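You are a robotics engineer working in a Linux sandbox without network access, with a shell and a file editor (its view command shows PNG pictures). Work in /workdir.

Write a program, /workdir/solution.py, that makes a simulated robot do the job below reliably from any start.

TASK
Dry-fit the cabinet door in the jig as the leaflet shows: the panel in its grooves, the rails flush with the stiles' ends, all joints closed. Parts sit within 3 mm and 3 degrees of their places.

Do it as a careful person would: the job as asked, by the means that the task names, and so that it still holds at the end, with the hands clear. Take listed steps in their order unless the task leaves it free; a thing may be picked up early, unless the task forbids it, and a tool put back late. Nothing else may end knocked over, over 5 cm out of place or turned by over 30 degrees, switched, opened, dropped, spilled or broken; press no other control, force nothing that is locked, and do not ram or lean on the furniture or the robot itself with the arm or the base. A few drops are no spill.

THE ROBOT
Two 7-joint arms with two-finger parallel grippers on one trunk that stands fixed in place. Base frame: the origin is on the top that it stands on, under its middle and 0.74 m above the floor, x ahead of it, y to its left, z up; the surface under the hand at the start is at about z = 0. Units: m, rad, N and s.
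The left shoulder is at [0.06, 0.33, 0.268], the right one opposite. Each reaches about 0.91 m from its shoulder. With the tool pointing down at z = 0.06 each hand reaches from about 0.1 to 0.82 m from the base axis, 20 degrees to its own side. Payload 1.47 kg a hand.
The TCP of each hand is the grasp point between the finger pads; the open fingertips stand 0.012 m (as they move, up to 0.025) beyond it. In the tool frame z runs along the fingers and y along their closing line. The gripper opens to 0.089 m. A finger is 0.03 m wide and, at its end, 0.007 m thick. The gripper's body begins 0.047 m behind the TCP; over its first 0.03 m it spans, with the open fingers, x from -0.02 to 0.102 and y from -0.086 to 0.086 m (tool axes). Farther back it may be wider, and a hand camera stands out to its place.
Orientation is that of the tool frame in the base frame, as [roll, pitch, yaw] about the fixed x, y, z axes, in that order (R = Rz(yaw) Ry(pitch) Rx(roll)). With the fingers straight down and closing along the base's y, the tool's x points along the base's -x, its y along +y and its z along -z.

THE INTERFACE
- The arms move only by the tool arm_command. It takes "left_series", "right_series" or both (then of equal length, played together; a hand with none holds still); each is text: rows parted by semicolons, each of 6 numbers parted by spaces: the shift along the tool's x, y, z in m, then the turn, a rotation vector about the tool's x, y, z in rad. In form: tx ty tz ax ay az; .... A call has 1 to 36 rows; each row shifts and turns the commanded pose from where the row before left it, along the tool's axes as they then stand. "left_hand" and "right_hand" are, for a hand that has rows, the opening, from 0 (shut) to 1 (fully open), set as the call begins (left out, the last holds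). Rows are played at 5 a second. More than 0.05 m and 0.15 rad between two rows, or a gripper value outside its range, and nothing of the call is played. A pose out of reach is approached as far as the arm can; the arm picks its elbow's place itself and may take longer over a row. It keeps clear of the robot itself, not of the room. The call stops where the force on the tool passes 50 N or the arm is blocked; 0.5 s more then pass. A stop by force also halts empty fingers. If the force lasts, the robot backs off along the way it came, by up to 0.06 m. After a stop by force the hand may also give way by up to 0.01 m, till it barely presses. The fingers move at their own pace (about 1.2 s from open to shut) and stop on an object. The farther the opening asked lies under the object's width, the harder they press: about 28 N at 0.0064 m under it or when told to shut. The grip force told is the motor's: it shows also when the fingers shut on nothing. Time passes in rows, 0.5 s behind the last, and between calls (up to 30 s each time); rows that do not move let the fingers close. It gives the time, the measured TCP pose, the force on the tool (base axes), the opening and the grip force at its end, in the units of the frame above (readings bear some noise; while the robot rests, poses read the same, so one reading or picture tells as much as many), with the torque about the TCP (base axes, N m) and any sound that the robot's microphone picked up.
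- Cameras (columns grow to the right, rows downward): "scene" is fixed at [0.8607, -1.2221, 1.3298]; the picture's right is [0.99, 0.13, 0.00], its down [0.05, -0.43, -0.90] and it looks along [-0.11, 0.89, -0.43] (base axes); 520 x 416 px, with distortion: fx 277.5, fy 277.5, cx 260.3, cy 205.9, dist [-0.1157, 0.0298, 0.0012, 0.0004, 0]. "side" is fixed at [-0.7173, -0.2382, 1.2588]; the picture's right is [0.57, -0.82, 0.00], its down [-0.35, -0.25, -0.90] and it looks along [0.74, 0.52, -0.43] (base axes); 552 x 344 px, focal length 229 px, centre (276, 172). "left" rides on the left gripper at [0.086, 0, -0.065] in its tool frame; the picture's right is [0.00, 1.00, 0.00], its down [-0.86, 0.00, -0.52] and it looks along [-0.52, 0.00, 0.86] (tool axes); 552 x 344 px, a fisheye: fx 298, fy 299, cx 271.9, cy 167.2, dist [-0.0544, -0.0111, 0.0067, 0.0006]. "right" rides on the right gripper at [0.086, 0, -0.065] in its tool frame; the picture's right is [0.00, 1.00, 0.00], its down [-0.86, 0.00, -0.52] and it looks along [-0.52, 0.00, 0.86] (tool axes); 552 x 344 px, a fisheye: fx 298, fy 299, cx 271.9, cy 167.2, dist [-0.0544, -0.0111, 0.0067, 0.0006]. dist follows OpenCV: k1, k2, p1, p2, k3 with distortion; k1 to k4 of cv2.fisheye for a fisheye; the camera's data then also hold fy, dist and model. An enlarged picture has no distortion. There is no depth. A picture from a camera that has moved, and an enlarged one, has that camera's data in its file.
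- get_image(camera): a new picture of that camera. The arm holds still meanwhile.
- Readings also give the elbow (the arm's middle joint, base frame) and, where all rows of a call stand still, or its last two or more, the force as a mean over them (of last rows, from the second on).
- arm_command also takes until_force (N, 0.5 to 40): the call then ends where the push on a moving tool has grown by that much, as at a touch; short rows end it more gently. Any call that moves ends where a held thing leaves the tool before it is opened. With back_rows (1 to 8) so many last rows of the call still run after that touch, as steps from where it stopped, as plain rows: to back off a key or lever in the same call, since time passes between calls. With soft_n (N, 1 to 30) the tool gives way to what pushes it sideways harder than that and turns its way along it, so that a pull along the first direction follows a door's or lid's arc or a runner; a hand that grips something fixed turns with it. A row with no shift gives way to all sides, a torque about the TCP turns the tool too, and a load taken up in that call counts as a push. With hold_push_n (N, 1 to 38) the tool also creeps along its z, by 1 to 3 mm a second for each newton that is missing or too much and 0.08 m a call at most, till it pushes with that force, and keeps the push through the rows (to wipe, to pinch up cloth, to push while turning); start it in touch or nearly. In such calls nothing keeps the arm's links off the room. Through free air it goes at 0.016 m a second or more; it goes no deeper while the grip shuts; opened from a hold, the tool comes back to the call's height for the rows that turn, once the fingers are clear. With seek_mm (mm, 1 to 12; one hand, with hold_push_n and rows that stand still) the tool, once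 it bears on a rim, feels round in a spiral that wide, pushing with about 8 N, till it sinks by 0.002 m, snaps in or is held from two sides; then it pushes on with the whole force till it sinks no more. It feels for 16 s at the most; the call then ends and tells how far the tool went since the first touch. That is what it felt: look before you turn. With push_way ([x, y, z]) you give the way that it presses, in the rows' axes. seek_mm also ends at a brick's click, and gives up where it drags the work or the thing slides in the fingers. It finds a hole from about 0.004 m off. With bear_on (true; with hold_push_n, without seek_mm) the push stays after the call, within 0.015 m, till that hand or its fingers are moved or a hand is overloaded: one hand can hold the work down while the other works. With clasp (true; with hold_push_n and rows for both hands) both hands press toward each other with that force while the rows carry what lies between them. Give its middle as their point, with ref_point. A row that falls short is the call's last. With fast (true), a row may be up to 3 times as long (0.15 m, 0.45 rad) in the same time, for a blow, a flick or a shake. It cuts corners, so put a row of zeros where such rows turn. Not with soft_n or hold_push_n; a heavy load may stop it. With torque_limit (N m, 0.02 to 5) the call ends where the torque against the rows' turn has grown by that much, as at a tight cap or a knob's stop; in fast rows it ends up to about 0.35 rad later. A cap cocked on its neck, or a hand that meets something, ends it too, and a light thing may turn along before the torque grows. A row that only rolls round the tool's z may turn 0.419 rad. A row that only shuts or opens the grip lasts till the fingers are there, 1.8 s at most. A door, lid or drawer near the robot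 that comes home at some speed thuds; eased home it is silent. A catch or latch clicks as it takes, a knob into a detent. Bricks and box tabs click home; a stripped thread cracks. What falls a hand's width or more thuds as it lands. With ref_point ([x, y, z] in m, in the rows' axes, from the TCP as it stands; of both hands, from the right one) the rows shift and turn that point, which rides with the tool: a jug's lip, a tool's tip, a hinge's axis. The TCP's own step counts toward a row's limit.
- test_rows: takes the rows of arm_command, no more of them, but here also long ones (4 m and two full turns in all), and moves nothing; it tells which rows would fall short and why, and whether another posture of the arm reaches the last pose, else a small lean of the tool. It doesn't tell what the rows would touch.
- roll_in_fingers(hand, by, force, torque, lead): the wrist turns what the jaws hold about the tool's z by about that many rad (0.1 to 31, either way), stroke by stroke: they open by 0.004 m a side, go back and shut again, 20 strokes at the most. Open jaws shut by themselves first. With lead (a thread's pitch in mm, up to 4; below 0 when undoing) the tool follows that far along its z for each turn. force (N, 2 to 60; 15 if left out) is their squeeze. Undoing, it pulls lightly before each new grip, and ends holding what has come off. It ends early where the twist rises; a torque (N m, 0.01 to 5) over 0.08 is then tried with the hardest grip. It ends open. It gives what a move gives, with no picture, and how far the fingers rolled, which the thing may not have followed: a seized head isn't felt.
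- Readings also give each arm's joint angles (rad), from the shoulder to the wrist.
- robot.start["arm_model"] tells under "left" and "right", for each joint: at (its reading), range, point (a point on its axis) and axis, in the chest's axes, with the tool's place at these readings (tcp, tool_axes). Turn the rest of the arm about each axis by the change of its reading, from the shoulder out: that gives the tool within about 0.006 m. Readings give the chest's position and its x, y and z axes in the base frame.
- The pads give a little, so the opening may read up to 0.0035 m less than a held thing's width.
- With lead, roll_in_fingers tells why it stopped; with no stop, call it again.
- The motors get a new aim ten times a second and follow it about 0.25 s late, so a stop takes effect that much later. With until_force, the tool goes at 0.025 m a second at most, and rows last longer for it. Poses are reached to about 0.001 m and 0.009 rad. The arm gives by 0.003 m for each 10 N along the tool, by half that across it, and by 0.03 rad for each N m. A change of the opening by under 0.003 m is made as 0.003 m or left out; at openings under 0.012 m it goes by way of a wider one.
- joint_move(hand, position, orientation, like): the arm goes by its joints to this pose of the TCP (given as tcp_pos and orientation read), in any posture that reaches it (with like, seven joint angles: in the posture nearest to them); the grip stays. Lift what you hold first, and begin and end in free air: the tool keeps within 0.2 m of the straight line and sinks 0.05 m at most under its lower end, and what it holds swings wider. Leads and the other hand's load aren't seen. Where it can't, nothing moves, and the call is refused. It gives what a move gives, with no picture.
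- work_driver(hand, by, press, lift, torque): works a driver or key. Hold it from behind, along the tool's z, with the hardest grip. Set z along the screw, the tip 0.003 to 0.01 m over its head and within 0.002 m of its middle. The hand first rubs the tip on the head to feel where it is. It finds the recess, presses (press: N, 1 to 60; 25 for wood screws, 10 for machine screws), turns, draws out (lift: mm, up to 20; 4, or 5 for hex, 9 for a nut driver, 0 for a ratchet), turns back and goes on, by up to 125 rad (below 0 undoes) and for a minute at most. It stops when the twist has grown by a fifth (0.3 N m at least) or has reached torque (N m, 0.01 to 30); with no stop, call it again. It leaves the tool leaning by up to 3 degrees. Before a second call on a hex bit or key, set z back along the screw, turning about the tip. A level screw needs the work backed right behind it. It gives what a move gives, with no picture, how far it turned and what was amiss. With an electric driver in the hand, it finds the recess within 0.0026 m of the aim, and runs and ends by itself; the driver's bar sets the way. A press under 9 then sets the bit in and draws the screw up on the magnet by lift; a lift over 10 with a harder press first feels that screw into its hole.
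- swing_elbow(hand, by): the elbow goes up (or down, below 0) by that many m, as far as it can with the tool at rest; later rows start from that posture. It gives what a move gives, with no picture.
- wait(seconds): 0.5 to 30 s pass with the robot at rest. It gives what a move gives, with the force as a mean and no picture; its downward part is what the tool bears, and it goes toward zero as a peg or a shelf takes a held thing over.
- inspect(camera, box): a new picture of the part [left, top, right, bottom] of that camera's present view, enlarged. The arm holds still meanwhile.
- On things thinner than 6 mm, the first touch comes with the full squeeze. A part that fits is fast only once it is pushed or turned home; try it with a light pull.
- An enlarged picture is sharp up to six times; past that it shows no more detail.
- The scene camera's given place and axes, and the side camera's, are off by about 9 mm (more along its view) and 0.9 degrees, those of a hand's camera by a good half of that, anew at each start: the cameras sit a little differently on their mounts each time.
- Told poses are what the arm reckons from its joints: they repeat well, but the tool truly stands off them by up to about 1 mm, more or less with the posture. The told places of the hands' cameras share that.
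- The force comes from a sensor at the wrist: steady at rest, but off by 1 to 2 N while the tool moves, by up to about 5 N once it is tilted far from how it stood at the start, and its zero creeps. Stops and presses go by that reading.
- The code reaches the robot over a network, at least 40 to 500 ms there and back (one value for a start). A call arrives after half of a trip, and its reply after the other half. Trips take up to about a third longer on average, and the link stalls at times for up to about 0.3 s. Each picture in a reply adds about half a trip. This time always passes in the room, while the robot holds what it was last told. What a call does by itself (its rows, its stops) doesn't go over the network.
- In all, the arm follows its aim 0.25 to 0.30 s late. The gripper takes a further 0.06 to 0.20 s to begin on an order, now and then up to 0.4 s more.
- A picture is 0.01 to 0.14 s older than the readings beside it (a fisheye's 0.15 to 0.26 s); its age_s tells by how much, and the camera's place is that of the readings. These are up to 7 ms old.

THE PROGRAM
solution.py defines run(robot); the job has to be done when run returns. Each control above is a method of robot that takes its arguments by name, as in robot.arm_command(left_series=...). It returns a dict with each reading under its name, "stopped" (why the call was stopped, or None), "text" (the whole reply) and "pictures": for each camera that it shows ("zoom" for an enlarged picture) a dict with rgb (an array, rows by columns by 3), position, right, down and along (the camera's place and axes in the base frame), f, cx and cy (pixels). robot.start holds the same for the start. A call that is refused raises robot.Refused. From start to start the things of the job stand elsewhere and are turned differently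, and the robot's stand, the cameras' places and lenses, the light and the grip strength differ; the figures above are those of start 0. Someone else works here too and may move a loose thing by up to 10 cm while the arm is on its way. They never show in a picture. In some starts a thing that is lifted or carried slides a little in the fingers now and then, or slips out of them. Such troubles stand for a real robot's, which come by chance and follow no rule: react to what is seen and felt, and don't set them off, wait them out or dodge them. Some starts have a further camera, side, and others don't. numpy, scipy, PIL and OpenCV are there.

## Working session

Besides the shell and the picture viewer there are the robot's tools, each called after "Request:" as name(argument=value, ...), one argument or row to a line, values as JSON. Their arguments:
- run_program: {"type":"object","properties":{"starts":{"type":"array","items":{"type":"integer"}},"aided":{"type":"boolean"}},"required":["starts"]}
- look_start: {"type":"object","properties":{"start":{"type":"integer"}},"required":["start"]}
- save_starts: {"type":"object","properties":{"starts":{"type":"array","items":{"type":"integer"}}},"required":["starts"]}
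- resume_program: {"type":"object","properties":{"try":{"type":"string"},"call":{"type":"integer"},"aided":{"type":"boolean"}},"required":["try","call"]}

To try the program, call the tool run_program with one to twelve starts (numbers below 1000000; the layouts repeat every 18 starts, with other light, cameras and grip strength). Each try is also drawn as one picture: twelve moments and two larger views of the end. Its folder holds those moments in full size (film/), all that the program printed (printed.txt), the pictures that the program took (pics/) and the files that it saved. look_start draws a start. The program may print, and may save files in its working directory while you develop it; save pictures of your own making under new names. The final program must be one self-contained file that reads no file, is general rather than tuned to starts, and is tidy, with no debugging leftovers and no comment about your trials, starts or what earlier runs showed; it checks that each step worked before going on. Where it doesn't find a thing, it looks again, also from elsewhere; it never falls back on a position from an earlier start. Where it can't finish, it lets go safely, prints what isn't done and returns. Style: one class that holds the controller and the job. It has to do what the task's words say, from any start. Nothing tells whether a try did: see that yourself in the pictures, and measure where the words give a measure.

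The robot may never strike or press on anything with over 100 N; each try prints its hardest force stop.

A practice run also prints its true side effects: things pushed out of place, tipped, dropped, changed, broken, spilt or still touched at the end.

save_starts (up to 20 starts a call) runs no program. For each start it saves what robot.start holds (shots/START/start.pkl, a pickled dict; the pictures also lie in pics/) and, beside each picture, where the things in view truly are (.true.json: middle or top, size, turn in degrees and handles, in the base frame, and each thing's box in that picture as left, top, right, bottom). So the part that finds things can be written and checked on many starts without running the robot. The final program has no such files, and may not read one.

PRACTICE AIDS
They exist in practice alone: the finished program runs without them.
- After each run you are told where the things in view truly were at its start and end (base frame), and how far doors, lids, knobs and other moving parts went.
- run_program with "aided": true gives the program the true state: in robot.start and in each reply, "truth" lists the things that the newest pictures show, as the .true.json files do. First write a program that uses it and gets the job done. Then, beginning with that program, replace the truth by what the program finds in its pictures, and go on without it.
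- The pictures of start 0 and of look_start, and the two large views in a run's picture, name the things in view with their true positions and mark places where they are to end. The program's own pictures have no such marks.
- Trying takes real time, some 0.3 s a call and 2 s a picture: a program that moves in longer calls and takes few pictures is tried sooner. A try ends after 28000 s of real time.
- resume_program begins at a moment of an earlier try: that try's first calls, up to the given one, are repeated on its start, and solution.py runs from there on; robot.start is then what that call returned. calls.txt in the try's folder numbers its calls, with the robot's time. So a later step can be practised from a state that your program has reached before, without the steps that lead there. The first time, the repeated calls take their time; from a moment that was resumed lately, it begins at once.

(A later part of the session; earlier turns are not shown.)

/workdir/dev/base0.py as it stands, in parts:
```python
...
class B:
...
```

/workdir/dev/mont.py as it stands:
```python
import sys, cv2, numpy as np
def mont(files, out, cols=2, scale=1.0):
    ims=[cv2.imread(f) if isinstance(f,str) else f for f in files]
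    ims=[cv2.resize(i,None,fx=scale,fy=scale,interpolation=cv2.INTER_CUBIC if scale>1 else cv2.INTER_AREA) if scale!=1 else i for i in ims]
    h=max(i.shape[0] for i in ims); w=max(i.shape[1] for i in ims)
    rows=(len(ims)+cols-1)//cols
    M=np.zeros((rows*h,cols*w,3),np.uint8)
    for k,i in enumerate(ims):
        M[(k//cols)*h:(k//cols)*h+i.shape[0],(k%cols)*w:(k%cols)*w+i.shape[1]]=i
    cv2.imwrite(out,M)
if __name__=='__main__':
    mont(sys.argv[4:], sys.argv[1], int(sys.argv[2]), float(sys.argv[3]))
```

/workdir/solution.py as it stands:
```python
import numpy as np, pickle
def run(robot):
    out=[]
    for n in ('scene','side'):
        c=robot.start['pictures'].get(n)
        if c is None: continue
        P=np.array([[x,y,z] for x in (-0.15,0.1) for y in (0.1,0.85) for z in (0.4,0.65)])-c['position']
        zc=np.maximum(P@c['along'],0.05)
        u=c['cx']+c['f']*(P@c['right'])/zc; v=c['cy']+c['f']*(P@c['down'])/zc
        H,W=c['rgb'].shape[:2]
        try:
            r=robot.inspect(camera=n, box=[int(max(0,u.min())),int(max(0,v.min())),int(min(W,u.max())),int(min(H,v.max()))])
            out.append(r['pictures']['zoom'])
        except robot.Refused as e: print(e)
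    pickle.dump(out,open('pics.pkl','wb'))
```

View /workdir/view/a.png

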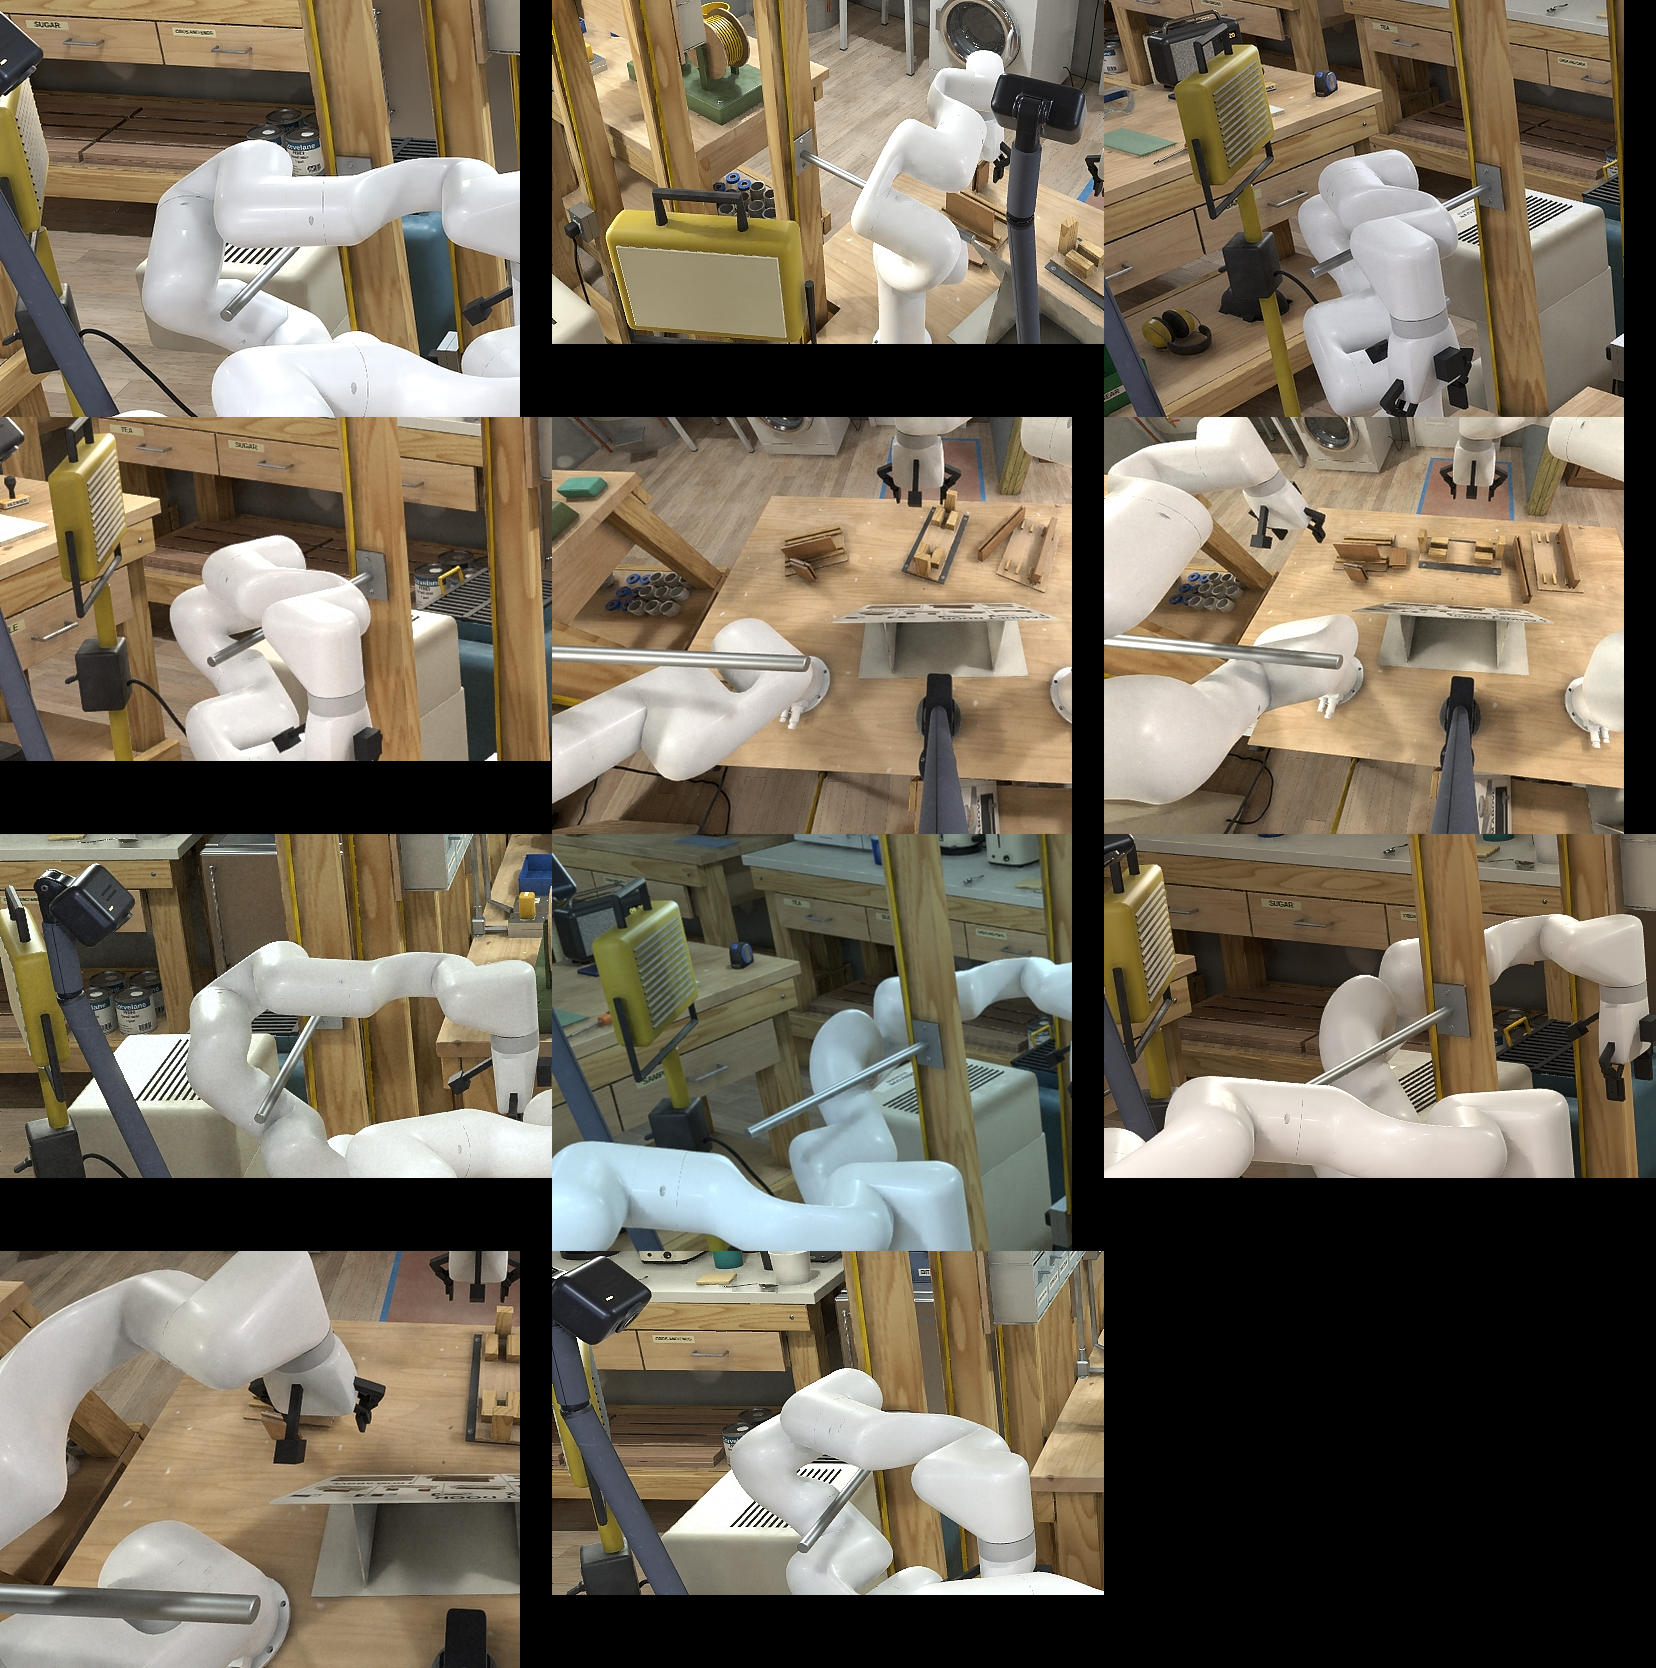

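```bash
cd /workdir; cat > dev/tri.py <<'EOF'
import pickle, numpy as np
def ray(c,u,v):
    d=c['along']+(u-c['cx'])/c['f']*c['right']+(v-c['cy'])/c['f']*c['down']; return c['position'],d/np.linalg.norm(d)
def tri(rs):
    A=sum(np.eye(3)-np.outer(d,d) for o,d in rs); b=sum((np.eye(3)-np.outer(d,d))@o for o,d in rs)
    p=np.linalg.solve(A,b); return p.round(3),[round(float(np.linalg.norm(np.cross(p-o,d))),3) for o,d in rs]
if __name__=='__main__':
    P={s:pickle.load(open(f'runs/005_start{s}/pics.pkl','rb')) for s in (0,1,2,4,6,13)}
    print([c['rgb'].shape for c in P[0]])
    tip=[(0,0,227,316),(1,0,210,272),(1,1,211,244),(2,0,256,246),(4,0,237,244),(4,1,261,284),(6,0,199,298),(13,0,254,359),(13,1,252,298)]
    base=[(0,1,254,155),(1,0,383,189),(1,1,368,161),(6,0,370,213),(6,1,343,179)]
    for L in (tip,base,tip[4:6],tip[7:]):
        print(tri([ray(P[s][i],u,v) for s,i,u,v in L]))
    for name,pts in dict(left=(6,1,1421-1104,920-834),mid=(6,1,1468-1104,920-834),right=(6,1,1482-1104,920-834)).items():
        o,d=ray(P[pts[0]][pts[1]],*pts[2:])
        for y in (0.57,0.6,0.63): print(name,(o+d*(y-o[1])/d[1]).round(3))
    print('lamp',tri([ray(P[1][0],1253-1104,270),ray(P[1][1],100,680-417),ray(P[4][1],50,1145-834),ray(P[0][0],45,325)]))
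    print('lamp head',tri([ray(P[1][0],1222-1104,108),ray(P[0][1],710-552,275),ray(P[4][1],18,970-834)]))
EOF
python3 dev/tri.py
```

```text
[(417, 520, 3), (344, 552, 3)]
(array([-0.001,  0.167,  0.469]), [0.017, 0.061, 0.045, 0.027, 0.022, 0.018, 0.013, 0.024, 0.036])
(array([0.007, 0.55 , 0.473]), [0.031, 0.036, 0.023, 0.005, 0.028])
(array([-0.01 ,  0.147,  0.466]), [0.0, 0.0])
(array([-0.008,  0.149,  0.444]), [0.005, 0.005])
left [-0.07   0.57   0.593]
left [-0.091  0.6    0.583]
left [-0.112  0.63   0.573]
mid [0.01 0.57 0.6 ]
mid [-0.009  0.6    0.59 ]
mid [-0.029  0.63   0.581]
right [0.034 0.57  0.602]
right [0.014 0.6   0.593]
right [-0.005  0.63   0.583]
lamp (array([-0.466,  0.456,  0.271]), [0.008, 0.011, 0.017, 0.016])
lamp head (array([-0.372,  0.353,  0.61 ]), [0.047, 0.032, 0.028])
```

```bash
cd /workdir
cat >> dev/base0.py <<'EOF'
    def fk(s,h,q):
        m=s.r.start['arm_model'][h]
        R=np.eye(3); t=np.array([0,0,0.268])
        for i in range(7):
            p=np.array(m['point'][i]); a=np.array(m['axis'][i]); a/=np.linalg.norm(a)
            Q=Rot.from_rotvec(a*(q[i]-m['at'][i])).as_matrix()
            t=t+R@(p-Q@p); R=R@Q
        return t+R@m['tcp'], R@np.array(m['tool_axes']).T
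    def jm(s,h,q):
        p,R=s.fk(h,q)
        try:
            s.last=s.r.joint_move(hand=h,position=[float(x) for x in p],orientation=[float(x) for x in Rot.from_matrix(R).as_euler('xyz')],like=[float(x) for x in q])
            print('jm',np.round(q,2),'->',s.last[h+'_joint angles'],s.last['stopped'],s.last['time_s'],np.round(p,3))
            return s.last['stopped'] is None
        except s.r.Refused as e:
            print('refused',np.round(q,2),e); return False
EOF
cat dev/base0.py - > solution.py <<'EOF'
def run(robot):
    b=B(robot)
    print(robot.test_rows(left_series="-0.25 0 0 0 0 0")['text'])
    q=np.array(robot.start['left_joint angles'])
    b.jm('left',[0,0.2,0,1.6,0,1.35,np.clip(q[6],-2.5,2.5)])
    print(b.last['text'][:300])
EOF
```

```text
(no output)
```

Request:
run_program(
  starts=[3,13],
  aided=true,
)

```text
start 3: the program ran to its end; ended at 2 s after 2 calls; force stops 0; side effects: none; picture: runs/006_start3/film.png
truly, at the start (base frame, m): 
truly, at the end (base frame, m): 
every row is in reach
jm [0.   0.2  0.   1.6  0.   1.35 2.5 ] -> [-0.583, -0.754, 0.335, 2.33, 0.279, 1.518, 2.623] stopped (left hand): the arm was blocked; the commanded pose is now the measured one 2.1 [0.595 0.33  0.295]
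time_s: 2.1
left_tcp_pos: [0.3433, 0.3395, 0.3349]
left_orientation: [-3.105, 0.044, 2.969]
left_contact_force: [0.2, 0.0, 0.0]
left_torque: [-0.01, 0.0, 0.0]
left_grip_width: 0.0888
left_finger_force: 0.1
left_joint angles: [-0.583, -0.754, 0.335, 2.33, 0.279, 1.518, 2.623]
left_elbow: [-0.068, 0.2

start 13: the program ran to its end; ended at 3 s after 2 calls; force stops 0; side effects: none; picture: runs/006_start13/film.png
truly, at the start (base frame, m): 
truly, at the end (base frame, m): 
every row is in reach
jm [ 0.    0.2   0.    1.6   0.    1.35 -2.5 ] -> [0.302, -0.677, 0.105, 2.361, 0.087, 1.438, -2.616] stopped (left hand): the arm was blocked (upper arm on something outside); the commanded pose is now the measured one 2.7 [0.595 0.33  0.295]
time_s: 2.7
left_tcp_pos: [0.3173, 0.2001, 0.3205]
left_orientation: [-3.115, 0.002, -2.991]
left_contact_force: [0.2, 0.3, -0.1]
left_torque: [-0.04, 0.03, 0.0]
left_grip_width: 0.0887
left_finger_force: 0.1
left_joint angles: [0.302, -0.677, 0.105, 2.361, 0.087, 1.438, -2.616]
left_elbow: [-0.078,
```

```bash
cd /workdir
cat > dev/kin.py <<'EOF'
import numpy as np, cv2, pickle
from scipy.spatial.transform import Rotation as Rot
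def zero_model(start,h):
    m=start['arm_model'][h]
    R=np.eye(3); t=np.array([0,0,0.268]); P=[];A=[]
    for i in range(7):
        p=np.array(m['point'][i]); a=np.array(m['axis'][i]); a/=np.linalg.norm(a)
        P.append(t+R@p);A.append(R@a)
        Q=Rot.from_rotvec(-a*m['at'][i]).as_matrix()
        t=t+R@(p-Q@p); R=R@Q
    T=np.eye(4); T[:3,:3]=Rot.from_matrix(R@np.array(m['tool_axes']).T).as_matrix(); T[:3,3]=t+R@m['tcp']
    return dict(P=np.array(P),A=np.array(A),T=T,lim=np.array(m['range']))
def links(m,q):
    q=np.atleast_2d(q); T=np.tile(np.eye(4),(len(q),1,1)); out=[]
    for i in range(7):
        S=np.tile(np.eye(4),(len(q),1,1)); S[:,:3,:3]=Rot.from_rotvec(q[:,i,None]*m['A'][i]).as_matrix(); S[:,:3,3]=m['P'][i]-S[:,:3,:3]@m['P'][i]
        T=T@S; out.append(T)
    return np.stack(out,1)
def fk(m,q): return links(m,q)[0,6]@m['T']
def ik(m,T,q0,rest=None,it=80):
    q=np.array(q0,float)
    for k in range(it):
        L=links(m,q)[0]; E=L[6]@m['T']
        a=np.einsum('nij,nj->ni',L[:,:3,:3],m['A']); p=np.einsum('nij,nj->ni',L[:,:3,:3],m['P'])+L[:,:3,3]
        J=np.r_[np.cross(a,E[:3,3]-p).T,0.3*a.T]; e=np.r_[T[:3,3]-E[:3,3],0.3*Rot.from_matrix(T[:3,:3]@E[:3,:3].T).as_rotvec()]
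        Ji=J.T@np.linalg.inv(J@J.T+1e-4*np.eye(6)); dq=Ji@e
        if rest is not None and k<it-15: dq+=(np.eye(7)-Ji@J)@(0.3*np.array([0,0,-q[2],0,0,0,0]))
        q=np.clip(q+dq*min(1,0.4/np.abs(dq).max()),m['lim'][:,0]+0.05,m['lim'][:,1]-0.05)
    return q,np.linalg.norm(e)
def down(yaw, lean=0.0):
    return Rot.from_euler('z',yaw).as_matrix() @ np.diag([-1.,1.,-1.]) @ Rot.from_euler('y',lean).as_matrix()
def pose(R,p):
    T=np.eye(4);T[:3,:3]=R;T[:3,3]=p;return T
def look(eye,target,side,off=0.33):
    """tool pose with the camera at eye, ray to target, tool x toward side"""
    z=np.array(target,float)-eye; z/=np.linalg.norm(z); y=np.cross(z,side); y/=np.linalg.norm(y)
    R=np.c_[np.cross(y,z),y,z]@Rot.from_euler('y',off).as_matrix()
    return pose(R,np.array(eye)-R@[0.086,0,-0.065])
EOF
python3 - <<'EOF'
import sys; sys.path.insert(0,'dev')
from kin import *
np.set_printoptions(precision=3,suppress=True,linewidth=150)
d=pickle.load(open('shots/0/start.pkl','rb'))
for h in ('left','right'):
    m=zero_model(d,h); print(np.c_[m['P'],m['A']]); print(m['T'])
q=np.array(d['right_joint angles'])
V=[([0.35,0.03,0.42],[0.49,0.03,0.03],[-1,0.3,0]),([0.5,0.17,0.40],[0.49,0.03,0.03],[0,1,0]),([0.66,0.0,0.39],[0.49,0.03,0.03],[1,0,0]),([0.5,-0.2,0.38],[0.49,0.03,0.03],[0,-1,0]),
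([0.5,-0.48,0.38],[0.5,-0.26,0.03],[0,-1,0]),([0.70,-0.26,0.39],[0.5,-0.26,0.03],[1,0,0]),([0.5,-0.06,0.39],[0.5,-0.26,0.03],[0,1,0]),([0.40,-0.22,0.44],[0.5,-0.26,0.03],[-1,0.6,0]),
([0.40,0.0,0.35],[0,0.33,0.47],[0,0,-1]),([0.40,0.0,0.35],[0,0.33,0.47],[1,1,0]),([0.2,-0.15,0.5],[0,0.33,0.47],[1,0,0]),([0.2,-0.15,0.5],[0,0.33,0.47],[0,0,-1]),([0.42,0.1,0.6],[0,0.33,0.47],[1,1,0]),([0.42,0.1,0.6],[0,0.33,0.47],[0,0,-1])]
for v in V:
    T=look(*v); q,e=ik(m,T,q,1); print(q,round(e,4),T[:3,3])
EOF
```

```text
[[ 0.06   0.33   0.268  0.     0.    -1.   ]
 [ 0.06   0.33   0.268 -0.     1.     0.   ]
 [ 0.06   0.33   0.561  0.     0.    -1.   ]
 [ 0.113  0.33   0.561 -0.     1.    -0.   ]
 [ 0.035  0.33   0.904 -0.    -0.    -1.   ]
 [ 0.035  0.33   0.904 -0.     1.    -0.   ]
 [-0.041  0.33   1.001  0.    -0.    -1.   ]]
[[-1.    -0.    -0.    -0.041]
 [ 0.    -1.     0.     0.33 ]
 [-0.     0.     1.     1.15 ]
 [ 0.     0.     0.     1.   ]]
[[ 0.06  -0.33   0.268  0.     0.     1.   ]
 [ 0.06  -0.33   0.268  0.     1.     0.   ]
 [ 0.06  -0.33   0.561 -0.    -0.     1.   ]
 [ 0.112 -0.33   0.561  0.     1.     0.   ]
 [ 0.035 -0.33   0.904  0.    -0.     1.   ]
 [ 0.035 -0.33   0.904  0.     1.     0.   ]
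 [-0.041 -0.33   1.    -0.    -0.     1.   ]]
[[-1.    -0.    -0.    -0.041]
 [ 0.    -1.    -0.    -0.33 ]
 [-0.    -0.     1.     1.15 ]
 [ 0.     0.     0.     1.   ]]
[ 0.715  0.026  0.     1.668  0.057  1.361 -2.145] 0.0 [0.434 0.012 0.355]
[ 0.756  0.553 -0.     0.959 -0.004  1.671 -0.815] 0.0 [0.498 0.082 0.338]
[ 0.53   0.598 -0.     0.898  0.128  1.697  0.538] 0.0 [0.567 0.005 0.335]
[ 0.37  -0.01  -0.     1.769  0.252  1.324  1.89 ] 0.0 [ 0.499 -0.101  0.338]
[-0.236 -0.088 -0.     1.834  0.226  1.454  1.302] 0.0 [ 0.5   -0.381  0.336]
[0.118 0.461 0.    1.072 0.021 1.784 0.121] 0.0 [ 0.604 -0.26   0.341]
[ 0.458  0.044  0.     1.659 -0.159  1.518 -1.098] 0.0 [ 0.5   -0.156  0.341]
[ 0.125 -0.172 -0.     1.818  0.08   1.53  -2.483] 0.0 [ 0.471 -0.259  0.369]
[ 0.489  0.215 -0.123  1.733  1.285  2.011 -3.004] 0.6549 [0.343 0.047 0.429]
[ 0.29  -0.039 -0.     2.423  1.544  1.904 -0.735] 0.0 [0.294 0.009 0.369]
[ 0.122 -1.682 -0.056  2.881  1.438  1.554  0.378] 0.0 [ 0.11  -0.091  0.496]
[ 0.171 -0.885  0.004  2.249  1.225  1.851  1.684] 0.0 [ 0.164 -0.064  0.555]
[ 0.495  0.042  0.     1.489  1.297  1.805 -0.04 ] 0.0 [0.314 0.089 0.581]
[0.357 0.828 1.518 0.446 0.008 1.985 2.131] 0.0707 [0.331 0.149 0.635]
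```

Request:
save_starts(
  starts=[18,20,21,32,1000,1001],
)

```text
shots/18: start.pkl, pics/000_scene.true.json, pics/000_right.true.json, pics/000_left.true.json, pics/000_side.true.json
shots/20: start.pkl, pics/000_scene.true.json, pics/000_right.true.json, pics/000_left.true.json, pics/000_side.true.json
shots/21: start.pkl, 
shots/32: start.pkl, pics/000_scene.true.json, pics/000_right.true.json, pics/000_left.true.json, pics/000_side.true.json
shots/1000: start.pkl, pics/000_scene.true.json, pics/000_right.true.json, pics/000_left.true.json, pics/000_side.true.json
shots/1001: start.pkl, 
```

```bash
cd /workdir; python3 -c "
import pickle,numpy as np,json,glob
for s in (0,18,2,20,3,21,14,32,10,1000,11,1001):
    d=pickle.load(open(f'shots/{s}/start.pkl','rb'))
    f=glob.glob(f'shots/{s}/pics/*scene.true.json')
    print(s,d['left_joint angles'],d['left_tcp_pos'],d['right_tcp_pos'], d['pictures']['scene']['position'],d['pictures']['left']['f'],[t['centre'] for t in json.load(open(f[0]))['things'][:3]] if f else '')
"
```

```text
0 [-0.646, -0.826, 0.464, 2.421, 0.335, 1.496, 2.796] [0.3341, 0.3203, 0.3015] [0.4605, 0.039, 0.2672] [ 0.8607 -1.2221  1.3298] 298.0 [[0.466, 0.02, 0.055], [0.539, -0.248, 0.038], [0.585, 0.444, 0.047]]
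18 [-0.672, -0.951, 0.305, 2.489, 0.251, 1.583, 2.646] [0.2839, 0.3653, 0.3105] [0.4945, -0.0205, 0.299] [-0.0808  0.0168  0.789 ] 298.0 [[0.466, 0.02, 0.055], [0.539, -0.248, 0.038], [0.585, 0.444, 0.047]]
2 [0.552, -0.981, -1.319, 1.585, -0.963, 1.772, 2.279] [0.0987, 0.8447, 0.3063] [0.3877, 0.0554, 0.329] [-0.0771  0.0041  0.7915] 298.0 [[0.502, 0.016, 0.055], [0.525, -0.197, 0.034], [0.35, 0.405, 0.047]]
20 [-0.244, -0.81, -0.017, 2.358, -0.014, 1.593, 2.88] [0.2918, 0.3953, 0.346] [0.4602, 0.0416, 0.3448] [-0.0785  0.0078  0.7901] 298.0 [[0.502, 0.016, 0.055], [0.525, -0.197, 0.034], [0.35, 0.405, 0.047]]
3 [-0.735, -0.916, 0.435, 2.459, 0.34, 1.552, 2.674] [0.3107, 0.343, 0.3037] [0.3908, 0.0307, 0.3107] [ 0.8306 -0.9492  1.2051] 298.0 
21 [-0.726, -0.867, 0.415, 2.339, 0.312, 1.623, 2.712] [0.3163, 0.3381, 0.3391] [0.4626, -0.0155, 0.2679] [ 0.9903 -0.8962  1.4177] 298.0 
14 [-1.663, -0.291, 0.408, 2.128, 0.119, 1.283, 1.838] [0.2053, 0.7032, 0.2926] [0.3893, 0.0394, 0.3465] [ 1.1674 -0.9956  1.1289] 298.0 [[0.455, 0.03, 0.055], [0.518, -0.375, 0.033], [0.373, 0.409, 0.047]]
32 [-0.675, -0.883, 0.468, 2.522, 0.356, 1.456, 2.733] [0.3209, 0.3328, 0.2756] [0.3874, 0.0533, 0.3238] [ 0.6497 -0.9937  1.2321] 298.0 [[0.455, 0.03, 0.055], [0.518, -0.375, 0.033], [0.373, 0.409, 0.047]]
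10 [-0.759, -0.92, 0.478, 2.482, 0.375, 1.525, 2.67] [0.3161, 0.3381, 0.2923] [0.4614, -0.0353, 0.3615] [-0.0762  0.0037  0.7925] 298.0 [[0.551, 0.03, 0.055], [0.482, -0.263, 0.038], [0.363, 0.28, 0.047]]
1000 [-1.67, -0.295, 0.511, 2.194, 0.152, 1.211, 1.911] [0.2417, 0.6868, 0.2657] [0.4626, 0.0169, 0.3572] [ 1.1833 -0.8885  1.405 ] 298.0 [[0.551, 0.03, 0.055], [0.482, -0.263, 0.038], [0.363, 0.28, 0.047]]
11 [0.351, -0.906, 0.117, 2.346, 0.091, 1.702, -2.71] [0.2363, 0.2159, 0.3628] [0.4624, 0.023, 0.3385] [ 1.4481 -0.7945  1.4265] 298.0 
1001 [0.295, -0.84, -0.016, 2.393, -0.01, 1.587, -2.857] [0.286, 0.2674, 0.3392] [0.3877, -0.0558, 0.3151] [-0.0765  0.0081  0.7926] 298.0 
```

```bash
cd /workdir
cat dev/kin.py - > solution.py <<'EOF'
def run(robot):
    m=zero_model(robot.start,'right'); q=np.array(robot.start['right_joint angles'])
    J=[0.49,0.03,0.03]; S=[0.5,-0.26,0.03]; D=[0,0.33,0.47]
    V=[([0.35,0.03,0.42],J,[-1,0.3,0]),([0.5,0.15,0.40],J,[0,1,0]),([0.66,0.0,0.39],J,[1,0,0]),([0.5,-0.2,0.38],J,[0,-1,0]),
    ([0.5,-0.48,0.38],S,[0,-1,0]),([0.70,-0.26,0.39],S,[1,0,0]),([0.5,-0.06,0.39],S,[0,1,0]),([0.40,-0.22,0.44],S,[-1,0.6,0]),
    ([0.38,-0.1,0.42],D,[1,1,0]),([0.42,0.05,0.66],D,[1,1,0]),([0.2,-0.16,0.68],D,[1,0,-0.5])]
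    pics=[]
    for v in V:
        T=look(*v); q,e=ik(m,T,q,1)
        try:
            r=robot.joint_move(hand='right',position=T[:3,3].tolist(),orientation=Rot.from_matrix(T[:3,:3]).as_euler('xyz').tolist(),like=q.tolist())
        except robot.Refused as x:
            print('refused',q.round(2),x); continue
        if r['stopped'] or np.abs(q-r['right_joint angles']).max()>0.03: print(r['stopped'],q.round(2),r['right_joint angles'])
        r=robot.wait(seconds=0.5)
        z=robot.inspect(camera='right',box=[122,0,422,208])['pictures']['zoom']
        z['tool']=pose(Rot.from_euler('xyz',r['right_orientation']).as_matrix(),r['right_tcp_pos']); z['q']=r['right_joint angles']; z['ql']=r['left_joint angles']
        pics.append(z)
    pickle.dump(pics,open('pics.pkl','wb'))
EOF
```

```text
(no output)
```

Request:
run_program(
  starts=[0,3,6,11,13,14,15],
  aided=true,
)

```text
start 0: the program ran to its end; ended at 41 s after 33 calls; force stops 0; side effects: none; picture: runs/008_start0/film.png
truly, at the start (base frame, m): door jig middle [0.466, 0.02, 0.055], turned -102.0 degrees; grooved stile middle [0.539, -0.248, 0.038], turned -179.0 degrees; tenoned rail middle [0.585, 0.444, 0.047], turned 179.0 degrees; tenoned rail middle [0.362, 0.337, 0.015], turned -174.0 degrees; thin door panel middle [0.43, 0.389, 0.056], turned 86.0 degrees; grooved stile middle [0.518, -0.283, 0.038], turned -180.0 degrees; leaflet middle [0.197, 0.043, 0.133], turned 80.0 degrees; rail board middle [0.475, 0.386, 0.012], turned 86.0 degrees; stile board middle [0.518, -0.248, 0.011], turned 90.0 degrees
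truly, at the end (base frame, m): door jig middle [0.466, 0.02, 0.055], turned -102.0 degrees; grooved stile middle [0.539, -0.248, 0.038], turned -179.0 degrees; tenoned rail middle [0.585, 0.444, 0.047], turned 179.0 degrees; tenoned rail middle [0.362, 0.337, 0.015], turned -174.0 degrees; thin door panel middle [0.43, 0.389, 0.056], turned 86.0 degrees; grooved stile middle [0.518, -0.283, 0.038], turned -180.0 degrees; rail board middle [0.475, 0.386, 0.012], turned 86.0 degrees; leaflet middle [0.197, 0.043, 0.133], turned 80.0 degrees
None [ 0.71  0.03  0.    1.67  0.06  1.36 -2.14] [0.611, 0.024, 0.105, 1.67, 0.054, 1.361, -2.14]
None [ 0.72  0.44 -0.    1.15  0.03  1.56 -0.85] [0.7, 0.436, 0.03, 1.157, 0.019, 1.553, -0.841]
None [ 0.53  0.6  -0.    0.9   0.13  1.7   0.54] [0.552, 0.604, -0.045, 0.888, 0.154, 1.707, 0.525]
None [ 0.37 -0.01 -0.    1.77  0.25  1.32  1.89] [0.442, -0.016, -0.072, 1.777, 0.251, 1.318, 1.888]
None [-0.24 -0.09 -0.    1.83  0.23  1.45  1.3 ] [-0.187, -0.086, -0.049, 1.829, 0.222, 1.457, 1.304]
None [ 0.46  0.04  0.    1.66 -0.16  1.52 -1.1 ] [0.419, 0.042, 0.04, 1.662, -0.162, 1.518, -1.1]
None [ 0.12 -0.17 -0.    1.82  0.08  1.53 -2.48] [0.161, -0.173, -0.031, 1.819, 0.075, 1.531, -2.482]
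None [ 0.41 -0.03  0.    1.38  1.25  1.85  0.07] [0.337, -0.028, 0.068, 1.384, 1.253, 1.854, 0.077]
None [ 0.24 -0.92 -0.01  1.81  1.04  1.79  1.11] [2.164, -0.518, -0.274, 1.117, 2.82, -1.482, -1.08]

start 3: the program ran to its end; ended at 41 s after 33 calls; force stops 0; side effects: none; picture: runs/008_start3/film.png
truly, at the start (base frame, m): 
truly, at the end (base frame, m): 
None [ 0.71  0.03  0.    1.67  0.06  1.36 -2.14] [0.681, 0.026, 0.033, 1.669, 0.056, 1.361, -2.143]
None [ 0.72  0.44 -0.    1.15  0.03  1.56 -0.85] [0.747, 0.438, -0.04, 1.154, 0.049, 1.557, -0.857]
None [ 0.53  0.6  -0.    0.9   0.13  1.7   0.54] [0.562, 0.595, -0.063, 0.904, 0.164, 1.695, 0.525]
None [ 0.37 -0.01 -0.    1.77  0.25  1.32  1.89] [0.415, -0.016, -0.047, 1.777, 0.253, 1.318, 1.892]
None [-0.24 -0.09 -0.    1.83  0.23  1.45  1.3 ] [-0.194, -0.089, -0.035, 1.834, 0.222, 1.45, 1.307]
None [ 0.46  0.04  0.    1.66 -0.16  1.52 -1.1 ] [0.374, 0.045, 0.087, 1.658, -0.162, 1.522, -1.101]
None [ 0.41 -0.03  0.    1.38  1.25  1.85  0.07] [0.333, -0.031, 0.072, 1.388, 1.253, 1.852, 0.072]
None [ 0.24 -0.92 -0.01  1.81  1.04  1.79  1.11] [2.176, -0.518, -0.279, 1.114, 2.819, -1.485, -1.075]

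start 6: the program ran to its end; ended at 48 s after 33 calls; force stops 0; side effects: none; picture: runs/008_start6/film.png
truly, at the start (base frame, m): door jig middle [0.446, 0.035, 0.055], turned 142.0 degrees; grooved stile middle [0.511, -0.151, 0.029], turned 175.0 degrees; tenoned rail middle [0.359, 0.338, 0.047], turned 43.0 degrees; tenoned rail middle [0.613, 0.275, 0.047], turned 58.0 degrees; thin door panel middle [0.42, 0.349, 0.056], turned 82.0 degrees; grooved stile middle [0.505, -0.344, 0.038], turned -171.0 degrees; leaflet middle [0.165, 0.003, 0.133], turned 87.0 degrees; stile board middle [0.499, -0.31, 0.011], turned 99.0 degrees
truly, at the end (base frame, m): door jig middle [0.446, 0.035, 0.055], turned 142.0 degrees; grooved stile middle [0.511, -0.151, 0.029], turned 175.0 degrees; tenoned rail middle [0.359, 0.338, 0.047], turned 43.0 degrees; tenoned rail middle [0.613, 0.275, 0.047], turned 58.0 degrees; thin door panel middle [0.42, 0.349, 0.056], turned 82.0 degrees; grooved stile middle [0.505, -0.344, 0.038], turned -171.0 degrees
None [ 0.71  0.03  0.    1.67  0.06  1.36 -2.14] [0.525, 0.026, 0.194, 1.669, 0.051, 1.363, -2.138]
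None [ 0.53  0.6  -0.    0.9   0.13  1.7   0.54] [0.56, 0.592, -0.061, 0.911, 0.162, 1.691, 0.518]
None [ 0.37 -0.01 -0.    1.77  0.25  1.32  1.89] [0.414, -0.012, -0.044, 1.773, 0.251, 1.319, 1.89]
None [-0.24 -0.09 -0.    1.83  0.23  1.45  1.3 ] [-0.187, -0.086, -0.044, 1.829, 0.223, 1.459, 1.307]
None [ 0.46  0.04  0.    1.66 -0.16  1.52 -1.1 ] [0.368, 0.044, 0.091, 1.658, -0.161, 1.52, -1.094]
None [ 0.41 -0.03  0.    1.38  1.25  1.85  0.07] [0.325, -0.026, 0.08, 1.382, 1.253, 1.854, 0.072]
None [ 0.24 -0.92 -0.01  1.81  1.04  1.79  1.11] [2.213, -0.527, -0.272, 1.122, 2.777, -1.489, -1.052]

start 11: the program ran to its end; ended at 44 s after 33 calls; force stops 0; side effects: none; picture: runs/008_start11/film.png
truly, at the start (base frame, m): 
truly, at the end (base frame, m): 
None [ 0.71  0.03  0.    1.67  0.06  1.36 -2.14] [0.578, 0.023, 0.138, 1.674, 0.052, 1.356, -2.145]
None [ 0.37 -0.01 -0.    1.77  0.25  1.32  1.89] [0.408, -0.012, -0.038, 1.772, 0.255, 1.323, 1.888]
None [ 0.46  0.04  0.    1.66 -0.16  1.52 -1.1 ] [0.393, 0.044, 0.068, 1.658, -0.164, 1.522, -1.094]
None [ 0.41 -0.03  0.    1.38  1.25  1.85  0.07] [0.34, -0.024, 0.065, 1.377, 1.251, 1.855, 0.079]
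None [ 0.24 -0.92 -0.01  1.81  1.04  1.79  1.11] [2.185, -0.517, -0.281, 1.112, 2.808, -1.485, -1.07]

start 13: the program ran to its end; ended at 46 s after 33 calls; force stops 0; side effects: none; picture: runs/008_start13/film.png
truly, at the start (base frame, m): 
truly, at the end (base frame, m): 
None [ 0.71  0.03  0.    1.67  0.06  1.36 -2.14] [0.614, 0.024, 0.099, 1.672, 0.058, 1.358, -2.149]
None [ 0.53  0.6  -0.    0.9   0.13  1.7   0.54] [0.557, 0.604, -0.056, 0.892, 0.159, 1.705, 0.525]
None [ 0.37 -0.01 -0.    1.77  0.25  1.32  1.89] [0.421, -0.012, -0.052, 1.773, 0.257, 1.323, 1.885]
None [-0.24 -0.09 -0.    1.83  0.23  1.45  1.3 ] [-0.178, -0.089, -0.058, 1.833, 0.22, 1.456, 1.302]
None [0.12 0.46 0.   1.07 0.02 1.78 0.12] [0.096, 0.468, 0.033, 1.065, 0.009, 1.791, 0.131]
None [ 0.46  0.04  0.    1.66 -0.16  1.52 -1.1 ] [0.342, 0.045, 0.119, 1.656, -0.166, 1.522, -1.096]
None [ 0.12 -0.17 -0.    1.82  0.08  1.53 -2.48] [0.215, -0.175, -0.082, 1.819, 0.07, 1.529, -2.473]
None [ 0.41 -0.03  0.    1.38  1.25  1.85  0.07] [0.326, -0.028, 0.079, 1.382, 1.251, 1.852, 0.077]
None [ 0.24 -0.92 -0.01  1.81  1.04  1.79  1.11] [2.208, -0.517, -0.283, 1.107, 2.793, -1.496, -1.066]

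start 14: the program ran to its end; ended at 49 s after 33 calls; force stops 0; side effects: none; picture: runs/008_start14/film.png
truly, at the start (base frame, m): door jig middle [0.455, 0.03, 0.055], turned 117.0 degrees; grooved stile middle [0.518, -0.375, 0.033], turned 19.0 degrees; tenoned rail middle [0.373, 0.409, 0.047], turned -56.0 degrees; tenoned rail middle [0.475, 0.237, 0.015], turned 140.0 degrees; thin door panel middle [0.445, 0.36, 0.056], turned 90.0 degrees; grooved stile middle [0.524, -0.279, 0.038], turned 173.0 degrees; leaflet middle [0.186, -0.047, 0.133], turned 86.0 degrees
truly, at the end (base frame, m): door jig middle [0.455, 0.03, 0.055], turned 117.0 degrees; grooved stile middle [0.518, -0.375, 0.033], turned 19.0 degrees; tenoned rail middle [0.373, 0.409, 0.047], turned -56.0 degrees; tenoned rail middle [0.475, 0.237, 0.015], turned 140.0 degrees; thin door panel middle [0.445, 0.36, 0.056], turned 90.0 degrees; grooved stile middle [0.524, -0.279, 0.038], turned 173.0 degrees
None [ 0.53  0.6  -0.    0.9   0.13  1.7   0.54] [0.562, 0.597, -0.065, 0.902, 0.166, 1.698, 0.524]
None [ 0.37 -0.01 -0.    1.77  0.25  1.32  1.89] [0.405, -0.014, -0.035, 1.775, 0.253, 1.319, 1.894]
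None [ 0.46  0.04  0.    1.66 -0.16  1.52 -1.1 ] [0.384, 0.042, 0.075, 1.662, -0.162, 1.518, -1.096]
None [ 0.41 -0.03  0.    1.39  1.25  1.85  0.07] [0.339, -0.028, 0.066, 1.384, 1.255, 1.854, 0.072]
None [ 0.24 -0.93 -0.01  1.81  1.04  1.79  1.11] [2.199, -0.52, -0.276, 1.115, 2.793, -1.491, -1.063]

start 15: the program ran to its end; ended at 45 s after 33 calls; force stops 0; side effects: none; picture: runs/008_start15/film.png
truly, at the start (base frame, m): 
truly, at the end (base frame, m): 
None [ 0.53  0.6  -0.    0.9   0.13  1.7   0.54] [0.55, 0.599, -0.037, 0.899, 0.147, 1.698, 0.532]
None [-0.24 -0.09 -0.    1.83  0.23  1.45  1.3 ] [-0.204, -0.087, -0.031, 1.833, 0.222, 1.457, 1.302]
None [ 0.46  0.04  0.    1.66 -0.16  1.52 -1.1 ] [0.393, 0.04, 0.068, 1.662, -0.162, 1.517, -1.096]
None [ 0.12 -0.17 -0.    1.82  0.08  1.53 -2.48] [0.159, -0.176, -0.033, 1.822, 0.077, 1.527, -2.484]
None [ 0.41 -0.03  0.    1.38  1.25  1.85  0.07] [0.339, -0.028, 0.066, 1.386, 1.251, 1.852, 0.072]
None [ 0.24 -0.92 -0.01  1.81  1.04  1.79  1.11] [2.215, -0.522, -0.276, 1.115, 2.779, -1.492, -1.049]
```

```bash
cd /workdir; python3 dev/mont.py view/a.png 3 1 runs/007_start{0,6,13,14}/pics/0{09,10,11}_zoom.png
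```

```text
[ WARN:0@0.008] global loadsave.cpp:275 findDecoder imread_('runs/007_start0/pics/009_zoom.png'): can't open/read file: check file path/integrity
[ WARN:0@0.009] global loadsave.cpp:275 findDecoder imread_('runs/007_start0/pics/010_zoom.png'): can't open/read file: check file path/integrity
[ WARN:0@0.009] global loadsave.cpp:275 findDecoder imread_('runs/007_start0/pics/011_zoom.png'): can't open/read file: check file path/integrity
[ WARN:0@0.009] global loadsave.cpp:275 findDecoder imread_('runs/007_start6/pics/009_zoom.png'): can't open/read file: check file path/integrity
[ WARN:0@0.009] global loadsave.cpp:275 findDecoder imread_('runs/007_start6/pics/010_zoom.png'): can't open/read file: check file path/integrity
[ WARN:0@0.009] global loadsave.cpp:275 findDecoder imread_('runs/007_start6/pics/011_zoom.png'): can't open/read file: check file path/integrity
[ WARN:0@0.009] global loadsave.cpp:275 findDecoder imread_('runs/007_start13/pics/009_zoom.png'): can't open/read file: check file path/integrity
[ WARN:0@0.009] global loadsave.cpp:275 findDecoder imread_('runs/007_start13/pics/010_zoom.png'): can't open/read file: check file path/integrity
[ WARN:0@0.009] global loadsave.cpp:275 findDecoder imread_('runs/007_start13/pics/011_zoom.png'): can't open/read file: check file path/integrity
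[ WARN:0@0.009] global loadsave.cpp:275 findDecoder imread_('runs/007_start14/pics/009_zoom.png'): can't open/read file: check file path/integrity
[ WARN:0@0.009] global loadsave.cpp:275 findDecoder imread_('runs/007_start14/pics/010_zoom.png'): can't open/read file: check file path/integrity
[ WARN:0@0.009] global loadsave.cpp:275 findDecoder imread_('runs/007_start14/pics/011_zoom.png'): can't open/read file: check file path/integrity
Traceback (most recent call last):
  File "/workdir/dev/mont.py", line 12, in <module>
    mont(sys.argv[4:], sys.argv[1], int(sys.argv[2]), float(sys.argv[3]))
    ~~~~^^^^^^^^^^^^^^^^^^^^^^^^^^^^^^^^^^^^^^^^^^^^^^^^^^^^^^^^^^^^^^^^^
  File "/workdir/dev/mont.py", line 5, in mont
    h=max(i.shape[0] for i in ims); w=max(i.shape[1] for i in ims)
  File "/workdir/dev/mont.py", line 5, in <genexpr>
    h=max(i.shape[0] for i in ims); w=max(i.shape[1] for i in ims)
          ^^^^^^^
AttributeError: 'NoneType' object has no attribute 'shape'
```

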